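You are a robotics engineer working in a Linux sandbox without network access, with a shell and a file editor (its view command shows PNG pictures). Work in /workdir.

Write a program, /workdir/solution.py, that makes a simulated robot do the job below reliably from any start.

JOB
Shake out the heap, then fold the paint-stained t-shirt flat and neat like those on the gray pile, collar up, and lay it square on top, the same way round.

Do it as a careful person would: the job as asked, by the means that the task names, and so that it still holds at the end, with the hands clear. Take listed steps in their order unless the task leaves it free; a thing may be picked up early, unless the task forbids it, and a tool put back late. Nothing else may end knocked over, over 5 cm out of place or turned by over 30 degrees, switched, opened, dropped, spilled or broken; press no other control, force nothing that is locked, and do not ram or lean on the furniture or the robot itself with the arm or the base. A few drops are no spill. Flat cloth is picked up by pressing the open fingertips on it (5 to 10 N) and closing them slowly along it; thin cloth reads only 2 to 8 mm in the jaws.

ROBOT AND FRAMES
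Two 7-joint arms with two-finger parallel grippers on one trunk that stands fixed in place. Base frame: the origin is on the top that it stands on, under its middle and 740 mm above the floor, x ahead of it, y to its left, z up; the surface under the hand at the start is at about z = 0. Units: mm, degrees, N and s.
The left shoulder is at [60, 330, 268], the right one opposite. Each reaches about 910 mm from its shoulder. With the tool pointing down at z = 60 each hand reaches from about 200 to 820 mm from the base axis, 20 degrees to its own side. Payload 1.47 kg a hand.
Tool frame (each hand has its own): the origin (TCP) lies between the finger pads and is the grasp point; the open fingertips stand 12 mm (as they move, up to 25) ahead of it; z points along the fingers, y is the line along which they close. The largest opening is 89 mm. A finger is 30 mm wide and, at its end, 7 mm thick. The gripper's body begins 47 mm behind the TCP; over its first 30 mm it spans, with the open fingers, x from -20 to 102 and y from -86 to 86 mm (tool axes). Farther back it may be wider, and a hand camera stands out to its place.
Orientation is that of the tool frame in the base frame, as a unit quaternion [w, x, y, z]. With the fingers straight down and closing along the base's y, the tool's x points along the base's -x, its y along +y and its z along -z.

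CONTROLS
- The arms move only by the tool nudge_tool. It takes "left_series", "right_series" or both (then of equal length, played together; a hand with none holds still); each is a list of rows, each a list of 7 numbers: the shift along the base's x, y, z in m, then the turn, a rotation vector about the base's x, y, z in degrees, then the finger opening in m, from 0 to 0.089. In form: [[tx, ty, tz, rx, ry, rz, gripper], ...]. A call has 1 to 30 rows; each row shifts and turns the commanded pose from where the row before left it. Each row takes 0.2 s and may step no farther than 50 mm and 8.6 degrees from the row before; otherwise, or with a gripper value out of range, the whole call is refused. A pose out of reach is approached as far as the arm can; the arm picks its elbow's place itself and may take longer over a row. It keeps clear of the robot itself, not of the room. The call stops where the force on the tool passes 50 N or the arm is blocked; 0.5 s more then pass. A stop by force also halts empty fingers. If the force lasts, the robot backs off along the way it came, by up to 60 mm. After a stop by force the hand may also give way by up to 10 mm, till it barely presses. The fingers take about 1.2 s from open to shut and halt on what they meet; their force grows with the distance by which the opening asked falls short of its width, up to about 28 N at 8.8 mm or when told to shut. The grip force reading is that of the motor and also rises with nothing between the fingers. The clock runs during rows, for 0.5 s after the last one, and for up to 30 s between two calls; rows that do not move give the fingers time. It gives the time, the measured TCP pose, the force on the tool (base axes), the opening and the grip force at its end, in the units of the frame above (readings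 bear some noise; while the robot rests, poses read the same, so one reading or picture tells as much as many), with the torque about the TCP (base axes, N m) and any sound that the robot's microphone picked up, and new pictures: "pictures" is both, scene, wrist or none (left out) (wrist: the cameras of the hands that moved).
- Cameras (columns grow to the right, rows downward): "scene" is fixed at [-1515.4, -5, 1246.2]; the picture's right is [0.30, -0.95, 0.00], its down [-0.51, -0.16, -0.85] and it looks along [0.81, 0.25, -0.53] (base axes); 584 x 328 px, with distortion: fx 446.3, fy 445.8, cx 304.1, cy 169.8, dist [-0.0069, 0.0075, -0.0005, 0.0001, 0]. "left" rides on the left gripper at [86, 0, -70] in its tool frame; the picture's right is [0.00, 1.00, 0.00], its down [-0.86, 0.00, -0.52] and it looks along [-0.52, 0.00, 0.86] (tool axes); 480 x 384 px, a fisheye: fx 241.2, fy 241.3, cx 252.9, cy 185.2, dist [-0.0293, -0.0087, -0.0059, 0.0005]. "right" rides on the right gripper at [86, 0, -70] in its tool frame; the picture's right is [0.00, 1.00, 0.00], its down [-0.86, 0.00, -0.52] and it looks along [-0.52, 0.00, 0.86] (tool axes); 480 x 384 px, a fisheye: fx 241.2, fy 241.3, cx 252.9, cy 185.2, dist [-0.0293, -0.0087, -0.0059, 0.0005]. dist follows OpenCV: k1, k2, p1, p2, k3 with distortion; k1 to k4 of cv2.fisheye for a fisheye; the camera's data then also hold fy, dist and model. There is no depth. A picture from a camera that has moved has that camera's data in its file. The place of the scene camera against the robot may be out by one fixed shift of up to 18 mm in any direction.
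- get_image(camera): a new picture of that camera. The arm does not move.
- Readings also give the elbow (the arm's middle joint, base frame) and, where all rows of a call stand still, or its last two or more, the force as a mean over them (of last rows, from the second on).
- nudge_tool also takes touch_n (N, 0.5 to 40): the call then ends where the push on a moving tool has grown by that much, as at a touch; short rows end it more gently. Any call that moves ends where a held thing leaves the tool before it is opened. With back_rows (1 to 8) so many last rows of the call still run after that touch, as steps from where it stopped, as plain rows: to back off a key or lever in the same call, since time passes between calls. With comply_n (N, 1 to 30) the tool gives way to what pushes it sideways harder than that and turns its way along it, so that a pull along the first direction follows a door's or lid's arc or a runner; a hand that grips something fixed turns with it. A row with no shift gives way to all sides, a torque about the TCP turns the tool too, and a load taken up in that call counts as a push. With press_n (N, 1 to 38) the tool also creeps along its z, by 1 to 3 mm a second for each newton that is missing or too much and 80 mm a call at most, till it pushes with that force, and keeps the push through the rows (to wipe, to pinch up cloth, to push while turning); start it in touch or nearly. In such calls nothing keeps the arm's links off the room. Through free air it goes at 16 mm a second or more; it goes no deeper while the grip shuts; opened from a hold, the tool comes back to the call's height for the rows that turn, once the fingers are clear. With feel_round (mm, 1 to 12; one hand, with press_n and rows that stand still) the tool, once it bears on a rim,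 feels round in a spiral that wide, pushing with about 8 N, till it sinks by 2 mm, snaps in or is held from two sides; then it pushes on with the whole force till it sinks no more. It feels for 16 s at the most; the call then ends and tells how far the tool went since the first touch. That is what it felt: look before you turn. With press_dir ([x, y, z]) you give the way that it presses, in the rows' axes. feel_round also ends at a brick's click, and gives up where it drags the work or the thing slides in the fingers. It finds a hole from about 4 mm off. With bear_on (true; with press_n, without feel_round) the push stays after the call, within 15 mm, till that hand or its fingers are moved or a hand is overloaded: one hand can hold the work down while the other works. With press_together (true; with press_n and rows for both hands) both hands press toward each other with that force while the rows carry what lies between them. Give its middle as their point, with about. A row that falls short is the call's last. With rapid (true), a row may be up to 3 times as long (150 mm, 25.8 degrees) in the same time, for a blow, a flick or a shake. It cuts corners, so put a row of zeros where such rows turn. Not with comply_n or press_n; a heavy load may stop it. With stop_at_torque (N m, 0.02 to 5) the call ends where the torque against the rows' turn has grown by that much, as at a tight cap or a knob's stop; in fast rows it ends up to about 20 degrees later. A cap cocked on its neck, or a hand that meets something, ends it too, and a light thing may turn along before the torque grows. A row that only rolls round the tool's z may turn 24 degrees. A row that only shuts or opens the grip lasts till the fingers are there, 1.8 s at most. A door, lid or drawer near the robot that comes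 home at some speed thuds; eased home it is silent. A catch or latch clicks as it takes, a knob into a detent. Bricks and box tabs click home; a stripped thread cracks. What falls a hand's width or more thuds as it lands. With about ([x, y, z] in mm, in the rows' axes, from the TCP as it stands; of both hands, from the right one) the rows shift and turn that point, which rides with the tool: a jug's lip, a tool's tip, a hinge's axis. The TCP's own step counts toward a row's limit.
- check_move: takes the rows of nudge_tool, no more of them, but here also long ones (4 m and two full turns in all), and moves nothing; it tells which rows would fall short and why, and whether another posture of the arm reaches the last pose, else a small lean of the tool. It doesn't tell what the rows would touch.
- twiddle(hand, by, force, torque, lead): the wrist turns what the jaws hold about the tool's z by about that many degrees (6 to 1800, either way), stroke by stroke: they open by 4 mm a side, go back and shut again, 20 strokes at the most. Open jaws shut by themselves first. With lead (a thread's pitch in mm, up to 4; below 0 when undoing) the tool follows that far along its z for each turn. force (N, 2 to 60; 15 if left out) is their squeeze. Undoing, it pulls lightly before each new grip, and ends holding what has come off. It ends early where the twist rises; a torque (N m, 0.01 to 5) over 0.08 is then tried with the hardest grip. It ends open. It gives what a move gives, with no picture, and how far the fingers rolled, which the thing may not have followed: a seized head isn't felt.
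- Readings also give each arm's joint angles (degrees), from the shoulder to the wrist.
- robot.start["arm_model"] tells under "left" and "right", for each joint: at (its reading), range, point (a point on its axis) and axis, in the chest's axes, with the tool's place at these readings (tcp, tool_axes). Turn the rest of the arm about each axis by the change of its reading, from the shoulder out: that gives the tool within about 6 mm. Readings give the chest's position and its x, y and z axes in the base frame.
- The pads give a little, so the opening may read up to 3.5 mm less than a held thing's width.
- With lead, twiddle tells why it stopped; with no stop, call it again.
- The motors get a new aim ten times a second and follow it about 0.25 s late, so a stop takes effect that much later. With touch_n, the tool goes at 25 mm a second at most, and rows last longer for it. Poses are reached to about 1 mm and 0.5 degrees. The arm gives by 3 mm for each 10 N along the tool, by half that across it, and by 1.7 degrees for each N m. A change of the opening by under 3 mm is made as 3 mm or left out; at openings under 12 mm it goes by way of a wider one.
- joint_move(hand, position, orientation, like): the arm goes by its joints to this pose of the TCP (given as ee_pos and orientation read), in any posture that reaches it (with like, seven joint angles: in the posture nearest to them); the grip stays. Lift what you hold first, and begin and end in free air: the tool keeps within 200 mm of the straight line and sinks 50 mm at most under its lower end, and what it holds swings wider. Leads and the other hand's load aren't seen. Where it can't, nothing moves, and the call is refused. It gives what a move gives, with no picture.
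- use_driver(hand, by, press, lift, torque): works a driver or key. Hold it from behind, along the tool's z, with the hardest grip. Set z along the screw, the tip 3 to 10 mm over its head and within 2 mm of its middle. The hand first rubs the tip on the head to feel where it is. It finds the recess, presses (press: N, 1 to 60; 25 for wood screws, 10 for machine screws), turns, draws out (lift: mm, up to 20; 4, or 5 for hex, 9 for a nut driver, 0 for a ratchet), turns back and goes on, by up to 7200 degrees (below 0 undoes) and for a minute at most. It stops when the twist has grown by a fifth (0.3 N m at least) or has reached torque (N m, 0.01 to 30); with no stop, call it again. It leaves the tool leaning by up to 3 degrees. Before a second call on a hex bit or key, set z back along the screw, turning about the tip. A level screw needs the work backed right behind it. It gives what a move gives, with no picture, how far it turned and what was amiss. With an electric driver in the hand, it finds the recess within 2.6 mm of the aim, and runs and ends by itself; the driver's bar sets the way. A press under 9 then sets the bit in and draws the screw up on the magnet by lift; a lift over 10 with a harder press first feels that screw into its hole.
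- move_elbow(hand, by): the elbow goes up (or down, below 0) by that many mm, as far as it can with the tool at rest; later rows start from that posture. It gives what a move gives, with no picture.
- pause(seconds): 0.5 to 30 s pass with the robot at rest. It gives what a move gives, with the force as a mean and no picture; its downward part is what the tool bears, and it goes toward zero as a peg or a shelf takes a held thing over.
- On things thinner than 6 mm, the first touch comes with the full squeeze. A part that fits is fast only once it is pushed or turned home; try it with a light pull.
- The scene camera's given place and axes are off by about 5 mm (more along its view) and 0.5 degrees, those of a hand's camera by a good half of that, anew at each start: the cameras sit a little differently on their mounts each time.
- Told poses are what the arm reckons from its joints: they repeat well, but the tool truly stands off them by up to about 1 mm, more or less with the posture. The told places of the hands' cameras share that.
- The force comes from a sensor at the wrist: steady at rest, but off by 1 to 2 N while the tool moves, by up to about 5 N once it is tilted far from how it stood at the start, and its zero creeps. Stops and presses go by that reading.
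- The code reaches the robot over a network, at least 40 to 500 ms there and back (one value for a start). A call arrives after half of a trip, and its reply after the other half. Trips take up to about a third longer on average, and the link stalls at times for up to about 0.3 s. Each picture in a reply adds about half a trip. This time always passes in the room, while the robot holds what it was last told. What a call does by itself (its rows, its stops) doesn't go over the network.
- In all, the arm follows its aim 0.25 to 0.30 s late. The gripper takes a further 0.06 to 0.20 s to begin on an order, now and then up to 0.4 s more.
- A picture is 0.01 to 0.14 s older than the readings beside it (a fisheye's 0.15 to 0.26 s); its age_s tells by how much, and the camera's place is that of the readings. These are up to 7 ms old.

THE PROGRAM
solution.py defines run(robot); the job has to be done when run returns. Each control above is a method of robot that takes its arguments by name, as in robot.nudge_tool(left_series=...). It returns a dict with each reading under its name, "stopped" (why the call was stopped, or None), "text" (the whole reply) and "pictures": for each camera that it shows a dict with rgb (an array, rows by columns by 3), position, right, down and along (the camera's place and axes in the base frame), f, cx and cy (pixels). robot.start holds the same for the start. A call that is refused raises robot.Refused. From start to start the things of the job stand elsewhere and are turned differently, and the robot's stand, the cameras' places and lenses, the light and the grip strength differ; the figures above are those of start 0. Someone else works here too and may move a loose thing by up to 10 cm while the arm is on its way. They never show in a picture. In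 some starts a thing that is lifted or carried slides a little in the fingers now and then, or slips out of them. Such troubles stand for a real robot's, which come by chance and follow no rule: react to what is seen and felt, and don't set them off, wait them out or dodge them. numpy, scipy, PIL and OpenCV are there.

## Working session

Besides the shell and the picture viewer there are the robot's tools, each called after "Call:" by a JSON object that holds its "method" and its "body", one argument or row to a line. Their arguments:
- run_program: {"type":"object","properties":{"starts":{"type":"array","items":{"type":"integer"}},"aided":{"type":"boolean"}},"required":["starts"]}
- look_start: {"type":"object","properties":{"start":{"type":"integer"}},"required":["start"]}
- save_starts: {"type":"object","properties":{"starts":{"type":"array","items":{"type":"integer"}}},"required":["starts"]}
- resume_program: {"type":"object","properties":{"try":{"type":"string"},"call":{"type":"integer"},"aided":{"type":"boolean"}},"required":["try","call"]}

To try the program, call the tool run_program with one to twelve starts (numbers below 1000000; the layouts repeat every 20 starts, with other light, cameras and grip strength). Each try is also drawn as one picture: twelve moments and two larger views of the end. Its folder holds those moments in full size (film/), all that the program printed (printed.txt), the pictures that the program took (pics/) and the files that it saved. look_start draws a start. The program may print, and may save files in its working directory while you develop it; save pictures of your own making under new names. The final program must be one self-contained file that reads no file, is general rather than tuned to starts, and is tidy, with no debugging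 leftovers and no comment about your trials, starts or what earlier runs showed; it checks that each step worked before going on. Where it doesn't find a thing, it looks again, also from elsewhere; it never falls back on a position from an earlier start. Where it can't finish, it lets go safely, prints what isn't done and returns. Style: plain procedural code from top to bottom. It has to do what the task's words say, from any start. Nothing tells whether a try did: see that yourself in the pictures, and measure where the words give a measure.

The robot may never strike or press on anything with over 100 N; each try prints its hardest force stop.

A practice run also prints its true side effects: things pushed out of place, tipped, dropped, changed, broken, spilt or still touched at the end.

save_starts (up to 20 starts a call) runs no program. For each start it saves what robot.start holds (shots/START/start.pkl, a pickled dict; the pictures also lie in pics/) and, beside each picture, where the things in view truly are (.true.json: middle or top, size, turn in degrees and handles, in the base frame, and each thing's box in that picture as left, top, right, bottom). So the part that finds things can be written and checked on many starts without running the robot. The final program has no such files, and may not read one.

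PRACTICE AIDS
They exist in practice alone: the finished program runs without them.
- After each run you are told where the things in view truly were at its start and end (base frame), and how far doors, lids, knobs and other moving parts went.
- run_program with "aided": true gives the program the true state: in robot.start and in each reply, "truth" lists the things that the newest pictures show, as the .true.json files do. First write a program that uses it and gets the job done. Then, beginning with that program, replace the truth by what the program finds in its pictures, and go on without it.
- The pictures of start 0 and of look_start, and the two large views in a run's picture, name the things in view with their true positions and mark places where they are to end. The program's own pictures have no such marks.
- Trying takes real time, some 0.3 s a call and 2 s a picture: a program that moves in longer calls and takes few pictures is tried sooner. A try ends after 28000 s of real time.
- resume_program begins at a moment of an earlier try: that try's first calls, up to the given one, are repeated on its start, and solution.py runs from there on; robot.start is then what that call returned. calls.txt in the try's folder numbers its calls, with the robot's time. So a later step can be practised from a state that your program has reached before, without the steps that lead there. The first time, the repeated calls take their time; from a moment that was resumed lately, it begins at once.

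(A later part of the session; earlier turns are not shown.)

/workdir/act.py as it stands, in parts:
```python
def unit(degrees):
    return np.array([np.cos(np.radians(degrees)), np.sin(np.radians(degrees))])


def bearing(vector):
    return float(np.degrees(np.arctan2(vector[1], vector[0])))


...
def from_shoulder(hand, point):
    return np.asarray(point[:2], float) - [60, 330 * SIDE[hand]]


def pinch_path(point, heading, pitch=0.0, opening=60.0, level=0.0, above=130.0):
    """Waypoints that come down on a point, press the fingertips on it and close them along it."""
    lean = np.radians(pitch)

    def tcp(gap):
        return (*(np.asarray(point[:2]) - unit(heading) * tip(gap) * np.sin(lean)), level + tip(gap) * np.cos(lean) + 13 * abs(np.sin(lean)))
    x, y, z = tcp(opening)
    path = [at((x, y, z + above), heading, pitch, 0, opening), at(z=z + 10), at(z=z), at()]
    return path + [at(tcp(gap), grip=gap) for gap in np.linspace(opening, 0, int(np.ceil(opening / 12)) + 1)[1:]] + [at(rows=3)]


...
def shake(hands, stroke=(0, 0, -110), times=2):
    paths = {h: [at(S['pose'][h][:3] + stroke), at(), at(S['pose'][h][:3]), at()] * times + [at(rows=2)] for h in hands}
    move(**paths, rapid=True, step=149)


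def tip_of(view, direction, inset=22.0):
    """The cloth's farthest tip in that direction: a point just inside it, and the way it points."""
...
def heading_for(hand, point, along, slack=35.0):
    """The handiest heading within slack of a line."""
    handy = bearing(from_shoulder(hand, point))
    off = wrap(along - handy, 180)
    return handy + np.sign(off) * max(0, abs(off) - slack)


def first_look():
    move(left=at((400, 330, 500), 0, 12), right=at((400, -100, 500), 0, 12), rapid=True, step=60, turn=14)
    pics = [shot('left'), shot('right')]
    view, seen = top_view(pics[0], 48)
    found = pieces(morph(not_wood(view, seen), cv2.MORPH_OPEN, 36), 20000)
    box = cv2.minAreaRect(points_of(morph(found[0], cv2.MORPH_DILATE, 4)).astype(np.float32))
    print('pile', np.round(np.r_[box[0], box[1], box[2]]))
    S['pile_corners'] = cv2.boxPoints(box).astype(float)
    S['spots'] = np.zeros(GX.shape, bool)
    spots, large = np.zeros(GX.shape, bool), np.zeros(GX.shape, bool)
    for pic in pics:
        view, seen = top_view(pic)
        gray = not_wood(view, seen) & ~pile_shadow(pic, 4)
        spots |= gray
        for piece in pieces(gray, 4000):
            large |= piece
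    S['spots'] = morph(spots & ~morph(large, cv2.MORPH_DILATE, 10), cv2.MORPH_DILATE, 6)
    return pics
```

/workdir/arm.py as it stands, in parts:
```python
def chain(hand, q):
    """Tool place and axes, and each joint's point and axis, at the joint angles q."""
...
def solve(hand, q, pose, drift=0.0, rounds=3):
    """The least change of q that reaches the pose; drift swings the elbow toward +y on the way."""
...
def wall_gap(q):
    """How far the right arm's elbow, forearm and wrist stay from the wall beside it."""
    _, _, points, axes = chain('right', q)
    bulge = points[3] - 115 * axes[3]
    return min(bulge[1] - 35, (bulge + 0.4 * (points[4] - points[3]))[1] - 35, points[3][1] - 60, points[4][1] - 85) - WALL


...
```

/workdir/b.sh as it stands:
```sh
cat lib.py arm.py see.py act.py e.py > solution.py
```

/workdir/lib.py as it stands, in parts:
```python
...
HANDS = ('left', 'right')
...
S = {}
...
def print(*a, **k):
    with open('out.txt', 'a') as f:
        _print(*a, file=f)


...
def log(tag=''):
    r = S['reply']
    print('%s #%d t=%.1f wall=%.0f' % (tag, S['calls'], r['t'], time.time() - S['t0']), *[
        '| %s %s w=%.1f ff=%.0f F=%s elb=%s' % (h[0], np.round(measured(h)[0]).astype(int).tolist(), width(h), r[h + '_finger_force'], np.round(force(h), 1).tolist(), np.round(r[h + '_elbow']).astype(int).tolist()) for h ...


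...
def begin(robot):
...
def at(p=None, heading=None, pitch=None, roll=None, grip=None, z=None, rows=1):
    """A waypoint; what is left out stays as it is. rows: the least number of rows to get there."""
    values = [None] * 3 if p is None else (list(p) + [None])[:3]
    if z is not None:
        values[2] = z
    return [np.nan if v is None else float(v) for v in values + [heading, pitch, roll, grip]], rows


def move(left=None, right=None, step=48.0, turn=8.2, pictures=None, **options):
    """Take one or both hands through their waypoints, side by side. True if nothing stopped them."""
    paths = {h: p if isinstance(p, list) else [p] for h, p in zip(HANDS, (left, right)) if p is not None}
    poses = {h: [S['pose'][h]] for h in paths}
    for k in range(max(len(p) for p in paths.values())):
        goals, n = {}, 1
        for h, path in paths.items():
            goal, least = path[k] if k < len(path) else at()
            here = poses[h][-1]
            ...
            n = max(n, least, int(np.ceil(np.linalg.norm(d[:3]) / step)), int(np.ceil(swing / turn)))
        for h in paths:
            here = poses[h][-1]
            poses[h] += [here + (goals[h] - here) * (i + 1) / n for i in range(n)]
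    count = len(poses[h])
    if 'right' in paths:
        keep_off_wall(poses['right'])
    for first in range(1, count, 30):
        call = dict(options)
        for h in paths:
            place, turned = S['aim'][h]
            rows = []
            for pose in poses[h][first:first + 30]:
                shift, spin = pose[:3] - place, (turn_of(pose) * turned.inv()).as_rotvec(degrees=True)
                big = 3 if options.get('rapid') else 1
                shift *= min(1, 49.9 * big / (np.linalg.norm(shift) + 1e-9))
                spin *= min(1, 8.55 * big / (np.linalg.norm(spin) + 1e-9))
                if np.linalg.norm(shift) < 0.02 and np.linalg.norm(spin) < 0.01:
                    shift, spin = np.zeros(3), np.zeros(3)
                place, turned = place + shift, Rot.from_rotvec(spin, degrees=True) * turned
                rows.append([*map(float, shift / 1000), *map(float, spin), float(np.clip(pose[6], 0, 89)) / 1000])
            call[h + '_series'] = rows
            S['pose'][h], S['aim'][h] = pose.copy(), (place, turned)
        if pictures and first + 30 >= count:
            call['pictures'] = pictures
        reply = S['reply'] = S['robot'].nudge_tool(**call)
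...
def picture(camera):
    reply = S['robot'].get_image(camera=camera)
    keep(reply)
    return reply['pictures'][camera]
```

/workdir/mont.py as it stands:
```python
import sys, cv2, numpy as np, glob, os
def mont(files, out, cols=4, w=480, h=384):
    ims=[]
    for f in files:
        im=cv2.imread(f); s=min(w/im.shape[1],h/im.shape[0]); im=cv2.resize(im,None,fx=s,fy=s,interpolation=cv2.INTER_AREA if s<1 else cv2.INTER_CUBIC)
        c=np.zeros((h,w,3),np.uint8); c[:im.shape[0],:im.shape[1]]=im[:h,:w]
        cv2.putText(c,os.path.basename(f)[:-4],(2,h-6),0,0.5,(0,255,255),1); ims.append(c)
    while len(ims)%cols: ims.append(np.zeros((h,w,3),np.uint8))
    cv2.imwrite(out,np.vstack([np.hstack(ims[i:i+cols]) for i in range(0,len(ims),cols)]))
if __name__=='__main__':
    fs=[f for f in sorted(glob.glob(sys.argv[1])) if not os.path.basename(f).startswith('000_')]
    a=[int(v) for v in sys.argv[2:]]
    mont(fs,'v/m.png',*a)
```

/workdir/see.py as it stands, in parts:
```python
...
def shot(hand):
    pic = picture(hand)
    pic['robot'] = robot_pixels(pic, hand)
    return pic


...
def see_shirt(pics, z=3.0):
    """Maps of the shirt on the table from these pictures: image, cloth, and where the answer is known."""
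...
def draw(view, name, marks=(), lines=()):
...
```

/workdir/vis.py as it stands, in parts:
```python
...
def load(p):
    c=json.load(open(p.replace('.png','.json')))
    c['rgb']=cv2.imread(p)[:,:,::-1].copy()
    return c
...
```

```bash
cd /workdir; python - <<'EOF'
import json
for l in open('runs/007_start0/log.jsonl'):
    r=json.loads(l)
    if r['call'] in (5,8,11): print(r['call'], r['t'], '\n'.join(x for x in r['text'].split('\n') if not x.startswith(('truth','left','right','chest'))))
import pickle
m=pickle.load(open('shots/0/start.pkl','rb'))['arm_model']
for h in m: print(h, m[h])
EOF
python - <<'EOF'
import sys; sys.path.insert(0,'/workdir')
import os; os.chdir('/workdir')
from mont import mont
import glob
fs=sorted(glob.glob('runs/007_start*/d*tip3.png'))
print(fs)
mont(fs,'v/m.png',2,650,320)
EOF
```

```text
5 12.4 t: 12.4
8 28.2 t: 28.2
11 39.5 t: 39.5
left {'at': [54.87, -26.72, -30.33, 126.43, -13.46, 77.42, -149.74], 'range': [[-175.0, 175.0], [-116.0, 118.0], [-175.0, 175.0], [-3.0, 181.0], [-175.0, 175.0], [-95.0, 178.0], [-175.0, 175.0]], 'point': [[60.0, 330.0, 0.0], [60.0, 330.0, 0.0], [-15.8, 437.7, 261.8], [29.2, 419.9, 282.1], [341.2, 258.7, 281.0], [341.2, 258.7, 281.0], [406.8, 220.4, 183.9]], 'axis': [[0.0, 0.0, -1.0], [0.8178, 0.5755, 0.0], [0.2587, -0.3677, -0.8932], [0.4463, 0.8656, -0.227], [-0.8429, 0.4918, 0.2182], [0.504, 0.8637, 0.0001], [0.0003, -0.0003, 1.0]], 'slides': [False, False, False, False, False, False, False], 'tcp': [406.7, 220.5, 34.1], 'tool_axes': [[-1.0, 0.0002, 0.0003], [0.0002, 1.0, 0.0003], [-0.0003, 0.0003, -1.0]]}
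right {'at': [36.55, -9.48, 3.38, 108.62, 0.56, 80.82, -140.22], 'range': [[-175.0, 175.0], [-116.0, 118.0], [-175.0, 175.0], [-3.0, 181.0], [-175.0, 175.0], [-95.0, 178.0], [-175.0, 175.0]], 'point': [[60.0, -330.0, 0.0], [60.0, -330.0, 0.0], [21.2, -358.7, 289.0], [60.9, -325.5, 297.7], [329.7, -100.6, 319.7], [329.7, -100.6, 319.7], [388.1, -51.9, 222.7]], 'axis': [[0.0, 0.0, 1.0], [-0.5955, 0.8034, 0.0], [-0.1323, -0.0981, 0.9863], [-0.6412, 0.7673, -0.0097], [0.7586, 0.6319, -0.1592], [-0.64, 0.7683, 0.0], [0.0003, 0.0002, -1.0]], 'slides': [False, False, False, False, False, False, False], 'tcp': [388.2, -51.9, 72.9], 'tool_axes': [[-1.0, -0.0003, -0.0003], [-0.0003, 1.0, 0.0002], [0.0003, 0.0002, -1.0]]}
['runs/007_start0/d022_tip3.png', 'runs/007_start10/d023_tip3.png', 'runs/007_start11/d022_tip3.png', 'runs/007_start13/d023_tip3.png', 'runs/007_start16/d022_tip3.png', 'runs/007_start2/d022_tip3.png', 'runs/007_start3/d023_tip3.png', 'runs/007_start5/d022_tip3.png', 'runs/007_start6/d022_tip3.png', 'runs/007_start9/d023_tip3.png']
```

View /workdir/v/m.png

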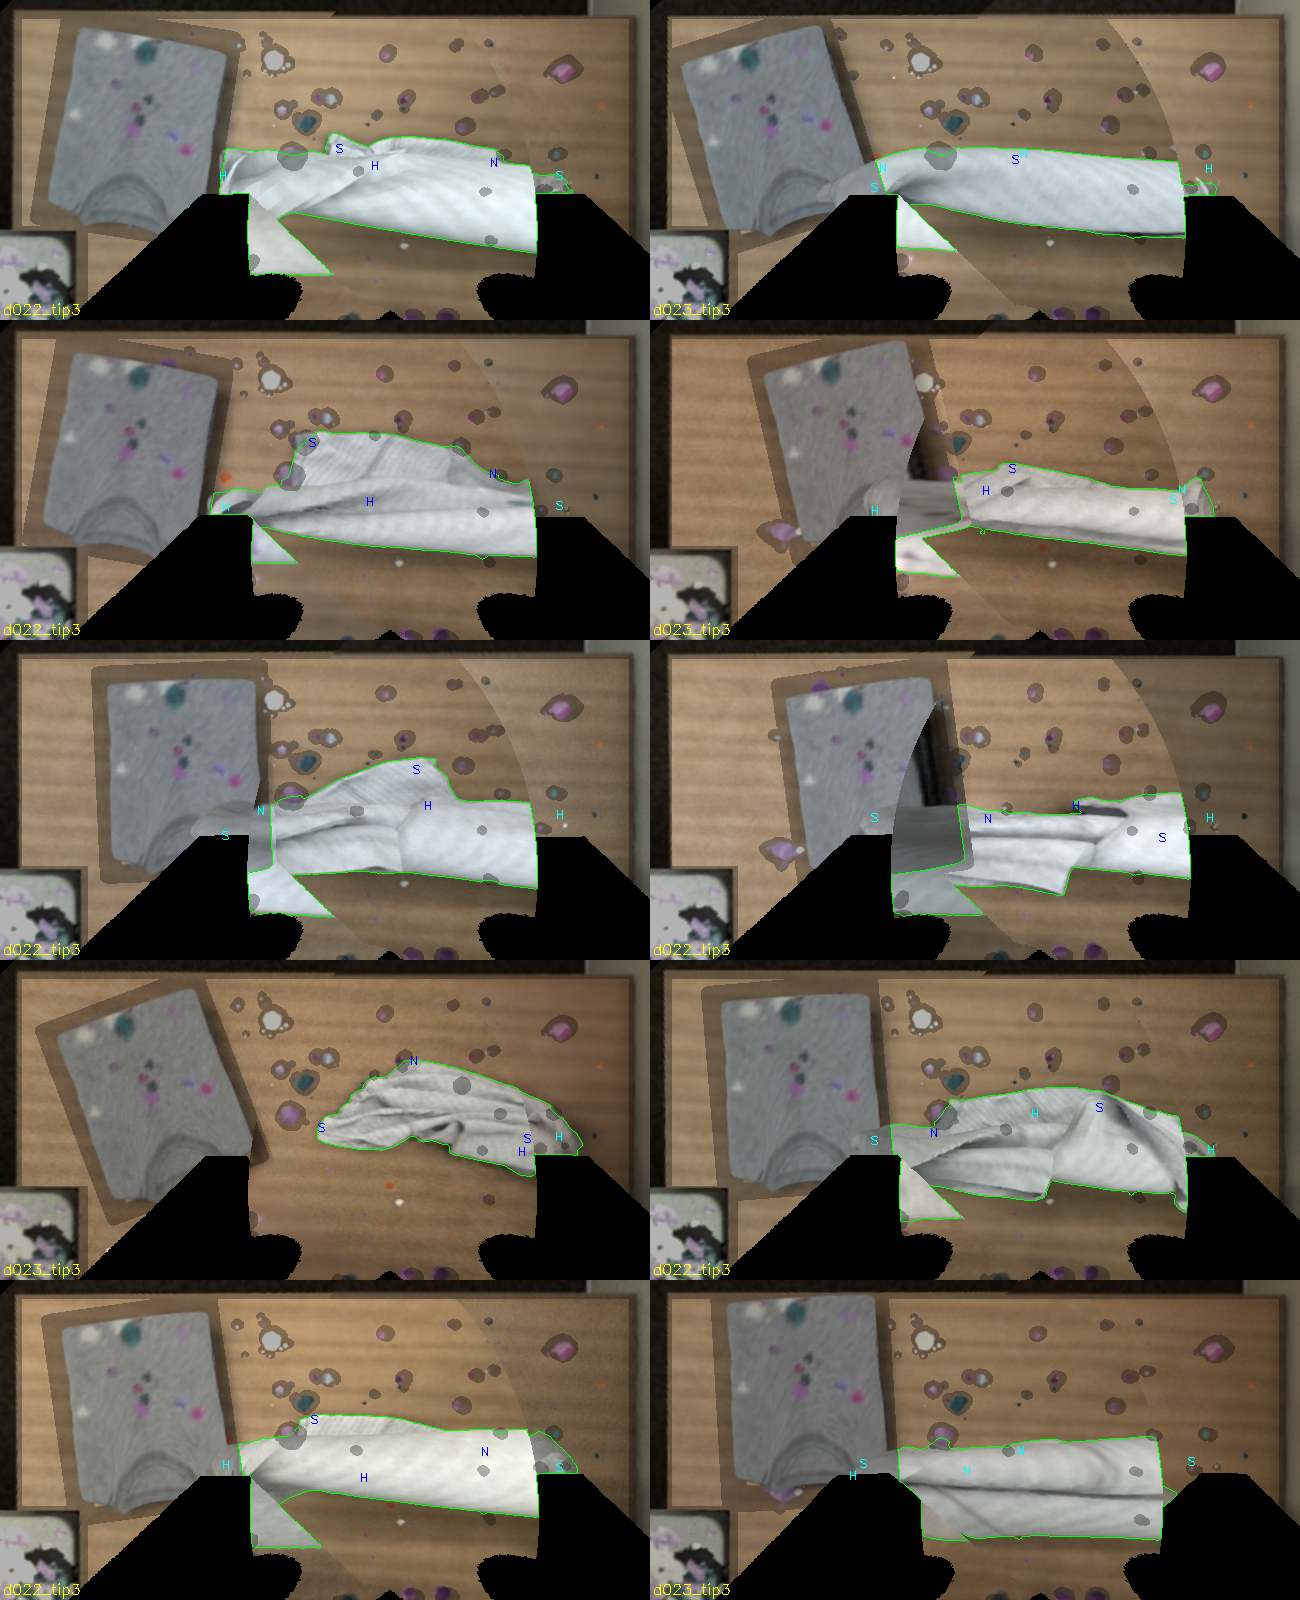

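```bash
cd /workdir; python - <<'EOF'
import re
s=open('lib.py').read()
s=s.replace("def move(left=None, right=None, step=48.0, turn=8.2, pictures=None, **options):","def move(left=None, right=None, step=80.0, turn=14.0, pictures=None, **options):")
s=s.replace("        call = dict(options)\n","        call = dict(options, rapid=True)\n")
s=s.replace("""                big = 3 if options.get('rapid') else 1
                shift *= min(1, 49.9 * big / (np.linalg.norm(shift) + 1e-9))
                spin *= min(1, 8.55 * big / (np.linalg.norm(spin) + 1e-9))
""","""                shift *= min(1, 149.5 / (np.linalg.norm(shift) + 1e-9))
                spin *= min(1, 25.6 / (np.linalg.norm(spin) + 1e-9))
""")
open('lib.py','w').write(s)
s=open('act.py').read()
s=s.replace("move(**paths, rapid=True, step=149)","move(**paths, step=149)")
s=s.replace(", rapid=True, step=60, turn=14)",")")
s=s.replace("at(z=z + 10), at(z=z), at()]","at(z=z + 30), at(z=z + 8), at(z=z), at()]")
open('act.py','w').write(s)
EOF
cat > fake.py <<'EOF'
"""Kinematic stand-in: runs rows through my IK model and reports misses and clearances."""
import pickle, numpy as np, importlib, sys
from scipy.spatial.transform import Rotation as Rot
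def seg(a,b,c,d):
    t=np.linspace(0,1,12)[:,None]
    return np.linalg.norm((a+(b-a)*t)[:,None]-(c+(d-c)*t)[None],axis=2).min()
class Fake:
    class Refused(Exception): pass
    def __init__(s,sol,start=0):
        s.sol=sol; s.start=pickle.load(open('/workdir/shots/%d/start.pkl'%start,'rb')); s.t=0
        s.q={h:np.array(s.start[h+'_joint angles'],float) for h in sol.HANDS}
        s.p={h:np.array(s.start[h+'_ee_pos'],float) for h in sol.HANDS}
        s.R={h:Rot.from_quat(np.roll(s.start[h+'_orientation'],-1)) for h in sol.HANDS}
        s.w={h:89. for h in sol.HANDS}; s.say=True
    def ik(s,h,n=8):
        sol=s.sol; q=s.q[h]; lo,hi=sol.S['arms'][h]['range'].T; Rm=s.R[h].as_matrix()
        for _ in range(n):
            c,T,P,A=sol.chain(h,q)
            e=np.r_[s.p[h]-c,300*Rot.from_matrix(Rm@T.T).as_rotvec()]
            if np.linalg.norm(e)<0.3: break
            J=np.vstack([np.cross(A,c-P).T,300*A.T]); en=e*min(1,50/np.linalg.norm(e))
            for k in range(2):
                dq=np.degrees(J.T@np.linalg.solve(J@J.T+400*np.eye(6),en))
                bad=(q+dq<lo)|(q+dq>hi)
                if not bad.any(): break
                J[:,bad]=0
            q=np.clip(q+dq,lo,hi)
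        v=np.abs(q-s.q[h]).max(); s.q[h]=q
        return np.linalg.norm(e),v
    def limbs(s,h):
        c,T,P,A=s.sol.chain(h,s.q[h]); z=T[:,2]; x=T[:,0]; y=T[:,1]; o=35+s.w[h]*.4
        return [(P[0],P[3],60),(P[3],P[4],60),(P[3]-115*A[3]*(1 if h=='right' else -1),P[4],38),(P[4],P[6],50),(P[6],c-90*z,45),(c-70*z-o*y,c-70*z+o*y,22),(c-70*z,c-70*z+80*x,28),(c-50*z,c+10*z,15+s.w[h]/2)]
    def reply(s):
        r=dict(t=s.t,stopped=None,text='',pictures={})
        for h in s.q:
            c,T,P,A=s.sol.chain(h,s.q[h]); ok=np.linalg.norm(c-s.p[h])<3
            r.update({h+'_ee_pos':(s.p[h] if ok else c).tolist(),h+'_orientation':np.roll(s.R[h].as_quat(),1).tolist(),h+'_joint angles':s.q[h].tolist(),h+'_gripper_width':max(s.w[h],4.3),h+'_finger_force':0,h+'_wrist_force':[0,0,0],h+'_elbow':P[3].tolist()})
        return r
    def nudge_tool(s,left_series=None,right_series=None,**k):
        ser={h:v for h,v in (('left',left_series),('right',right_series)) if v}
        n=len(list(ser.values())[0]); miss={h:0 for h in ser}; sp={h:0 for h in ser}; arms=wall=mast=base=1e9
        for i in range(n):
            for h,v in ser.items():
                s.p[h]=s.p[h]+np.array(v[i][:3])*1000; s.R[h]=Rot.from_rotvec(v[i][3:6],degrees=True)*s.R[h]; s.w[h]=v[i][6]*1000
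                e,dv=s.ik(h); miss[h]=max(miss[h],e); sp[h]=max(sp[h],dv)
            L,R=s.limbs('left'),s.limbs('right')
            arms=min(arms,min(seg(a,b,c,d)-r1-r2 for a,b,r1 in L for c,d,r2 in R))
            wall=min(wall,s.sol.wall_gap(s.q['right']),min(min(a[1],b[1])-r+500 for a,b,r in R[3:]+L[3:]))
            mast=min(mast,min(seg(a,b,np.array([10,0,0]),np.array([10,0,900]))-r-35 for a,b,r in L+R))
            base=min(base,min(seg(a,b,np.array([60,y,0]),np.array([60,y,290]))-r-65 for a,b,r in L[3:]+R[3:] for y in (330,-330)))
        s.t+=n*.2+.7
        if s.say: print('t=%.1f rows=%d'%(s.t,n),*['%s %s miss=%.0f v=%.0f'%(h[0],np.round(s.p[h]).astype(int).tolist(),miss[h],sp[h]) for h in ser],'arms=%.0f wall=%.0f mast=%.0f base=%.0f'%(arms,wall,mast,base), '  <<<<' if max(miss.values())>3 or min(arms,wall,mast,base)<10 else '')
        return s.reply()
    def joint_move(s,hand,like,**k):
        s.q[hand]=np.array(like); s.ik(hand); s.t+=1.5; print('  joint_move'); return s.reply()
    def move_elbow(s,hand,by):
        sol=s.sol; z=sol.chain(hand,s.q[hand])[2][3][2]+by
        for _ in range(60):
            if sol.chain(hand,s.q[hand])[2][3][2]<=z: break
            s.q[hand]=sol.solve(hand,s.q[hand],sol.S['pose'][hand],drift=2)[0]
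        s.t+=1.5; print('  move_elbow'); return s.reply()
def load():
    import solution as sol
    sol.keep=lambda r:None; sol.log=lambda t='':print('   --',t); sol.print=print; sol.draw=lambda *a,**k:None
    return sol
EOF
cat > e.py <<'EOF'


def truth():
    t = S['truth']
    return np.array(t['own_corners'] + [t['neck']], float)


def look(hands, name, z=8):
    view = see_shirt([shot(h) for h in hands], z)
    draw(view, name)
    return view


def lay_side():
    """Sleeve in the right hand, hem in the left."""
    move(left=[at((560, 60, 450), 0, 35), at((700, 110, 640), 0, 65)], right=[at((560, -250, 520), 0, 40), at((700, -320, 750), 0, 70)]); log('side')
    shake(HANDS, (-60, 0, -60)); log('shaken'); picture('scene')
    move(left=[at((740, 110, 360), 0, 55), at((480, 110, 160), 0, 30), at((330, 110, 130), 0, 15)], right=[at((740, -320, 470), 0, 60), at((440, -320, 260), 0, 30), at((270, -320, 210), 0, 10)], step=55); log('dragged')
    look(HANDS, 'dragged', 3)
    move(left=[at((260, 110, 80), 0, 0), at((290, 110, 45), 0, -15)], right=[at((250, -320, 170), 0, 0), at((390, -320, 50), 0, -15)], step=40); log('over')
    move(left=[at(grip=40, rows=2), at(z=120), at((430, 150, 520), 0, 12, grip=60)], right=[at(grip=40, rows=2), at(z=120), at((430, -300, 520), 0, 12, grip=60)]); log('free')
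    picture('scene')
    return look(HANDS, 'flat', 3)


def run(robot):
    begin(robot)
    pics = first_look()
    view = see_shirt(pics[::-1], 20)
    point, along = tip_of(view, unit(0), 25)
    draw(view, 'heap', [point])
    move(left=pinch_path(point, heading_for('left', point, along), above=170) + [at(z=150)], right=at((500, -350, 620), 0, 40)); log('rim')
    move(left=[at((400, 50, 560), -38, 35), at((440, 60, 840), -35, 70)]); log('up')
    shake(['left'], (0, -60, -80)); log('shaken')
    move(left=[at((450, -270, 250), -55, 25), at((440, -300, 110)), at(grip=50, rows=2), at(z=220), at((420, -50, 450), -35, 12, grip=60)]); log('laid')
    view = look(['left'], 'tip1')
    point, along = tip_of(view, unit(90))
    move(left=at((400, 350, 480), 0, 12), right=[at((500, -330, 500), 10, 25)] + pinch_path(point, heading_for('right', point, along)) + [at(z=150)]); log('E1')
    move(right=[at((460, -60, 560), 35, 40), at((450, -60, 840), 35, 70)]); log('up')
    shake(['right'], (0, -60, -80)); log('shaken')
    move(right=[at((470, -340, 450), 0, 30), at(z=370)], left=[at(), at((400, 150, 500), -20, 12)]); log('laid')
    view = look(['left'], 'tip2')
    point, along = tip_of(view, unit(90))
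    move(left=pinch_path(point, heading_for('left', point, along)) + [at(z=150)]); log('E2')
    move(left=[at((520, 150, 480), 0, 40), at((620, 285, 620), 0, 60)], right=[at((540, -360, 540), 0, 45), at((620, -370, 620), 0, 60)]); log('both')
    shake(HANDS, (0, 0, -100)); log('shaken')
    move(left=[at((640, 285, 440), 0, 45), at((300, 285, 220), 0, 10), at()], right=[at((640, -370, 440), 0, 45), at((300, -370, 220), 0, 10), at((290, -340, 70), 0, 0)], step=65); log('laid')
    move(right=[at(grip=50, rows=2), at(z=200), at((440, -120, 480), 10, 12, grip=60)])
    view = look(['right'], 'tip3')
    point, along = tip_of(view, unit(0))
    move(right=pinch_path(point, heading_for('right', point, along)) + [at(z=150)]); log('C')
    if point[1] < -40:
        move(left=[at((520, 200, 480), 0, 40), at((620, 220, 660), 0, 60)], right=[at((540, -250, 480), 0, 45), at((620, -370, 660), 0, 60)]); log('sleeves')
        shake(HANDS, (0, 0, -100)); log('shaken'); picture('scene')
        move(left=[at((640, 220, 480), 0, 45), at((280, 220, 220), 0, 10), at((270, 190, 110), 0, 0)], right=[at((640, -370, 480), 0, 45), at((280, -370, 220), 0, 10), at()], step=65); log('laid')
        move(left=[at(grip=50, rows=2), at(z=200), at((440, 0, 500), -10, 12, grip=60)])
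        view = look(['left'], 'tip4')
        point, along = tip_of(view, unit(-40))
        move(left=pinch_path(point, bearing(from_shoulder('left', point)), pitch=35) + [at(z=150)]); log('hem')
    lay_side()
EOF
sh b.sh; cat > f1.py <<'EOF'
import fake, numpy as np, sys
sol=fake.load()
tips=iter([((345,20),0),((440,-40),90),((490,-110),90),((560,float(sys.argv[1])),0),((600,-280),-40)])
sol.tip_of=lambda *a:(lambda t:(np.array(t[0],float),t[1]))(next(tips))
sol.shot=lambda h:None; sol.see_shirt=lambda *a:None; sol.picture=lambda c:None
def fl():
    sol.move(left=sol.at((400, 330, 500), 0, 12), right=sol.at((400, -100, 500), 0, 12)); return []
sol.first_look=fl
sol.run(fake.Fake(sol))
EOF
python f1.py -130
```

```text
t=3.3 rows=13 l [400, 330, 500] miss=0 v=12 r [400, -100, 500] miss=0 v=14 arms=109 wall=34 mast=181 base=218 
  joint_move
   swivel 3 [-0. 16. 31. 48.] [565. 563. 560. 554.] err 0.0
t=9.7 rows=21 l [345, 20, 150] miss=0 v=12 r [500, -350, 620] miss=0 v=7 arms=248 wall=48 mast=151 base=230 
   -- rim
t=12.4 rows=10 l [440, 60, 840] miss=0 v=15 arms=266 wall=48 mast=158 base=249 
   -- up
t=15.1 rows=10 l [440, 60, 840] miss=0 v=26 arms=249 wall=48 mast=167 base=407 
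   -- shaken
t=19.8 rows=20 l [420, -50, 450] miss=0 v=15 arms=102 wall=48 mast=148 base=232 
   -- laid
t=25.9 rows=27 l [400, 350, 480] miss=0 v=10 r [440, -40, 150] miss=0 v=14 arms=238 wall=43 mast=178 base=277 
   -- E1
t=28.6 rows=10 r [450, -60, 840] miss=0 v=16 arms=283 wall=63 mast=154 base=277 
   -- up
t=31.3 rows=10 r [450, -60, 840] miss=0 v=34 arms=380 wall=65 mast=173 base=277 
   -- shaken
t=34.0 rows=10 l [400, 150, 500] miss=0 v=5 r [470, -340, 370] miss=0 v=17 arms=337 wall=80 mast=142 base=229 
   -- laid
t=38.9 rows=21 l [490, -110, 150] miss=0 v=13 arms=167 wall=98 mast=142 base=229 
   -- E2
t=41.4 rows=9 l [620, 285, 620] miss=0 v=14 r [620, -370, 620] miss=0 v=5 arms=205 wall=44 mast=144 base=246 
   -- both
t=44.1 rows=10 l [620, 285, 620] miss=0 v=20 r [620, -370, 620] miss=0 v=19 arms=498 wall=45 mast=184 base=310 
   -- shaken
t=47.4 rows=13 l [300, 285, 220] miss=0 v=9 r [290, -340, 70] miss=0 v=13 arms=440 wall=35 mast=134 base=49 
   -- laid
t=49.9 rows=9 r [440, -120, 480] miss=0 v=19 arms=346 wall=83 mast=122 base=49 
  move_elbow
   swivel 1 [-10. 143.] [549. 535.] err 0.0
t=56.1 rows=20 r [560, -130, 150] miss=0 v=21 arms=304 wall=144 mast=109 base=90 
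   -- C
t=58.4 rows=8 l [620, 220, 660] miss=0 v=12 r [620, -370, 660] miss=0 v=35 arms=333 wall=50 mast=109 base=135 
   -- sleeves
t=61.1 rows=10 l [620, 220, 660] miss=0 v=23 r [620, -370, 660] miss=0 v=22 arms=453 wall=50 mast=165 base=344 
   -- shaken
t=64.2 rows=12 l [270, 190, 110] miss=0 v=13 r [280, -370, 220] miss=0 v=10 arms=373 wall=46 mast=100 base=74 
   -- laid
t=66.7 rows=9 l [440, 0, 500] miss=0 v=26 arms=296 wall=73 mast=106 base=74 
t=71.6 rows=21 l [590, -269, 150] miss=0 v=15 arms=150 wall=73 mast=106 base=81 
   -- hem
t=74.3 rows=10 l [700, 110, 640] miss=0 v=15 r [700, -320, 750] miss=4 v=52 arms=157 wall=47 mast=94 base=129   <<<<
   -- side
  move_elbow
   swivel 3 [-40.  28. -36.  38.] [539. 532. 525. 515.] err 0.0
t=78.5 rows=10 l [700, 110, 640] miss=0 v=27 r [700, -320, 750] miss=0 v=45 arms=298 wall=101 mast=113 base=396 
   -- shaken
t=82.6 rows=17 l [330, 110, 130] miss=0 v=9 r [270, -320, 210] miss=0 v=18 arms=306 wall=105 mast=67 base=68 
   -- dragged
t=84.9 rows=8 l [290, 110, 45] miss=0 v=5 r [390, -320, 50] miss=0 v=29 arms=294 wall=92 mast=69 base=63 
   -- over
t=87.4 rows=9 l [430, 150, 520] miss=0 v=16 r [430, -300, 520] miss=0 v=35 arms=288 wall=80 mast=98 base=179 
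   -- free
```

```bash
cd /workdir; sed -i 's/at((700, 110, 640), 0, 65)/at((660, 110, 620), 0, 60)/; s/at((700, -320, 750), 0, 70)/at((660, -320, 730), 0, 70)/; s/at((740, 110, 360), 0, 55)/at((730, 110, 360), 0, 45)/; s/at((740, -320, 470), 0, 60)/at((730, -320, 470), 0, 50)/' e.py; sh b.sh; python f1.py 50 | tail -18
```

```text
   -- laid
t=49.9 rows=9 r [440, -120, 480] miss=0 v=19 arms=346 wall=83 mast=122 base=49 
t=54.6 rows=20 r [560, 50, 150] miss=1 v=35 arms=209 wall=57 mast=147 base=90 
   -- C
t=57.3 rows=10 l [660, 110, 620] miss=0 v=14 r [660, -320, 730] miss=0 v=29 arms=193 wall=33 mast=135 base=136 
   -- side
t=60.0 rows=10 l [660, 110, 620] miss=0 v=25 r [660, -320, 730] miss=0 v=34 arms=308 wall=44 mast=128 base=372 
   -- shaken
  move_elbow
   swivel 1 [-132.   76.] [559. 554.] err 0.0
t=65.4 rows=16 l [330, 110, 130] miss=0 v=10 r [270, -320, 210] miss=0 v=24 arms=322 wall=80 mast=94 base=66 
   -- dragged
  move_elbow
   swivel 1 [ -6. 133.] [375. 346.] err 0.0
t=69.2 rows=8 l [290, 110, 45] miss=0 v=5 r [390, -320, 50] miss=0 v=17 arms=262 wall=123 mast=37 base=65 
   -- over
t=71.7 rows=9 l [430, 150, 520] miss=0 v=16 r [430, -300, 520] miss=0 v=18 arms=262 wall=107 mast=62 base=179 
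   -- free
```

Call:
{"method": "run_program", "body": {
  "starts": [0,2,5,10,11],
  "aided": true
}}

```text
start 0: the program ran to its end; ended at 88 s after 33 calls; force stops 0; side effects: sh tee on the floor; picture: runs/010_start0/film.png
truly, at the start (base frame, mm): paint-stained t-shirt middle [230.0, 40.0, 40.0], its own corners (two of the hem, then the upper outer ends) [[167.0, -87.0, 2.0], [223.0, 41.0, 1.0], [291.0, -59.0, 2.0], [146.0, -16.0, 1.0]], the middle of its top edge [267.0, 177.0, 2.0], 13% lying open; folded gray t-shirt middle [423.0, 487.0, 38.0], turned 80.0 degrees; folded gray t-shirt middle [426.0, 490.0, 19.0], turned 79.0 degrees; shirt board middle [422.0, 491.0, 5.0], turned 80.0 degrees
truly, at the end (base frame, mm): paint-stained t-shirt middle [771.0, 107.0, -719.0], its own corners (two of the hem, then the upper outer ends) [[594.0, 122.0, -738.0], [666.0, 209.0, -737.0], [1018.0, 56.0, -732.0], [660.0, 29.0, -737.0]], the middle of its top edge [814.0, -6.0, -738.0], 28% lying open

start 2: the program ran to its end; ended at 96 s after 34 calls; force stops 0; side effects: none; picture: runs/010_start2/film.png
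truly, at the start (base frame, mm): paint-stained t-shirt middle [230.0, 40.0, 40.0], its own corners (two of the hem, then the upper outer ends) [[118.0, 126.0, 2.0], [232.0, 47.0, 1.0], [121.0, 0.0, 2.0], [191.0, 134.0, 1.0]], the middle of its top edge [357.0, -23.0, 2.0], 13% lying open; folded gray t-shirt middle [413.0, 337.0, 38.0], turned 98.0 degrees; folded gray t-shirt middle [415.0, 340.0, 19.0], turned 97.0 degrees; shirt board middle [411.0, 340.0, 5.0], turned 98.0 degrees
truly, at the end (base frame, mm): paint-stained t-shirt middle [433.0, -106.0, 5.0], its own corners (two of the hem, then the upper outer ends) [[700.0, -413.0, -11.0], [723.0, 23.0, -91.0], [347.0, 108.0, 1.0], [401.0, -321.0, 23.0]], the middle of its top edge [364.0, -27.0, 15.0], 59% lying open

start 5: the program ran to its end; ended at 117 s after 42 calls; force stops 0; side effects: none; picture: runs/010_start5/film.png
truly, at the start (base frame, mm): paint-stained t-shirt middle [230.0, 40.0, 40.0], its own corners (two of the hem, then the upper outer ends) [[134.0, 144.0, 2.0], [233.0, 46.0, 1.0], [115.0, 19.0, 2.0], [208.0, 139.0, 1.0]], the middle of its top edge [344.0, -44.0, 2.0], 13% lying open; folded gray t-shirt middle [425.0, 461.0, 38.0], turned 94.0 degrees; folded gray t-shirt middle [427.0, 464.0, 19.0], turned 92.0 degrees; shirt board middle [423.0, 464.0, 5.0], turned 93.0 degrees
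truly, at the end (base frame, mm): paint-stained t-shirt middle [506.0, -145.0, -1.0], its own corners (two of the hem, then the upper outer ends) [[274.0, 107.0, 6.0], [371.0, -309.0, 14.0], [650.0, -241.0, 7.0], [718.0, 64.0, -61.0]], the middle of its top edge [691.0, -234.0, -101.0], 53% lying open

start 10: the program ran to its end; ended at 112 s after 41 calls; force stops 0; side effects: none; picture: runs/010_start10/film.png
truly, at the start (base frame, mm): paint-stained t-shirt middle [230.0, 40.0, 40.0], its own corners (two of the hem, then the upper outer ends) [[94.0, 0.0, 2.0], [226.0, 46.0, 1.0], [198.0, -72.0, 2.0], [131.0, 64.0, 1.0]], the middle of its top edge [356.0, 105.0, 2.0], 13% lying open; folded gray t-shirt middle [429.0, 507.0, 38.0], turned 106.0 degrees; folded gray t-shirt middle [431.0, 511.0, 19.0], turned 105.0 degrees; shirt board middle [426.0, 510.0, 5.0], turned 105.0 degrees
truly, at the end (base frame, mm): paint-stained t-shirt middle [443.0, -126.0, 6.0], its own corners (two of the hem, then the upper outer ends) [[286.0, 102.0, 9.0], [544.0, 220.0, 8.0], [698.0, -241.0, -114.0], [394.0, -315.0, 26.0]], the middle of its top edge [474.0, -295.0, 2.0], 66% lying open

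start 11: the program ran to its end; ended at 96 s after 34 calls; force stops 0; side effects: sh tee on the floor; picture: runs/010_start11/film.png
truly, at the start (base frame, mm): paint-stained t-shirt middle [230.0, 40.0, 40.0], its own corners (two of the hem, then the upper outer ends) [[371.0, 24.0, 2.0], [232.0, 33.0, 1.0], [303.0, 131.0, 2.0], [311.0, -20.0, 1.0]], the middle of its top edge [89.0, 29.0, 2.0], 13% lying open; folded gray t-shirt middle [415.0, 498.0, 38.0], turned 80.0 degrees; folded gray t-shirt middle [418.0, 500.0, 19.0], turned 79.0 degrees; shirt board middle [413.0, 501.0, 5.0], turned 80.0 degrees
truly, at the end (base frame, mm): paint-stained t-shirt middle [764.0, 105.0, -720.0], its own corners (two of the hem, then the upper outer ends) [[667.0, -26.0, -738.0], [571.0, 75.0, -738.0], [599.0, 142.0, -739.0], [1059.0, 178.0, -739.0]], the middle of its top edge [785.0, 120.0, -735.0], 27% lying open
```

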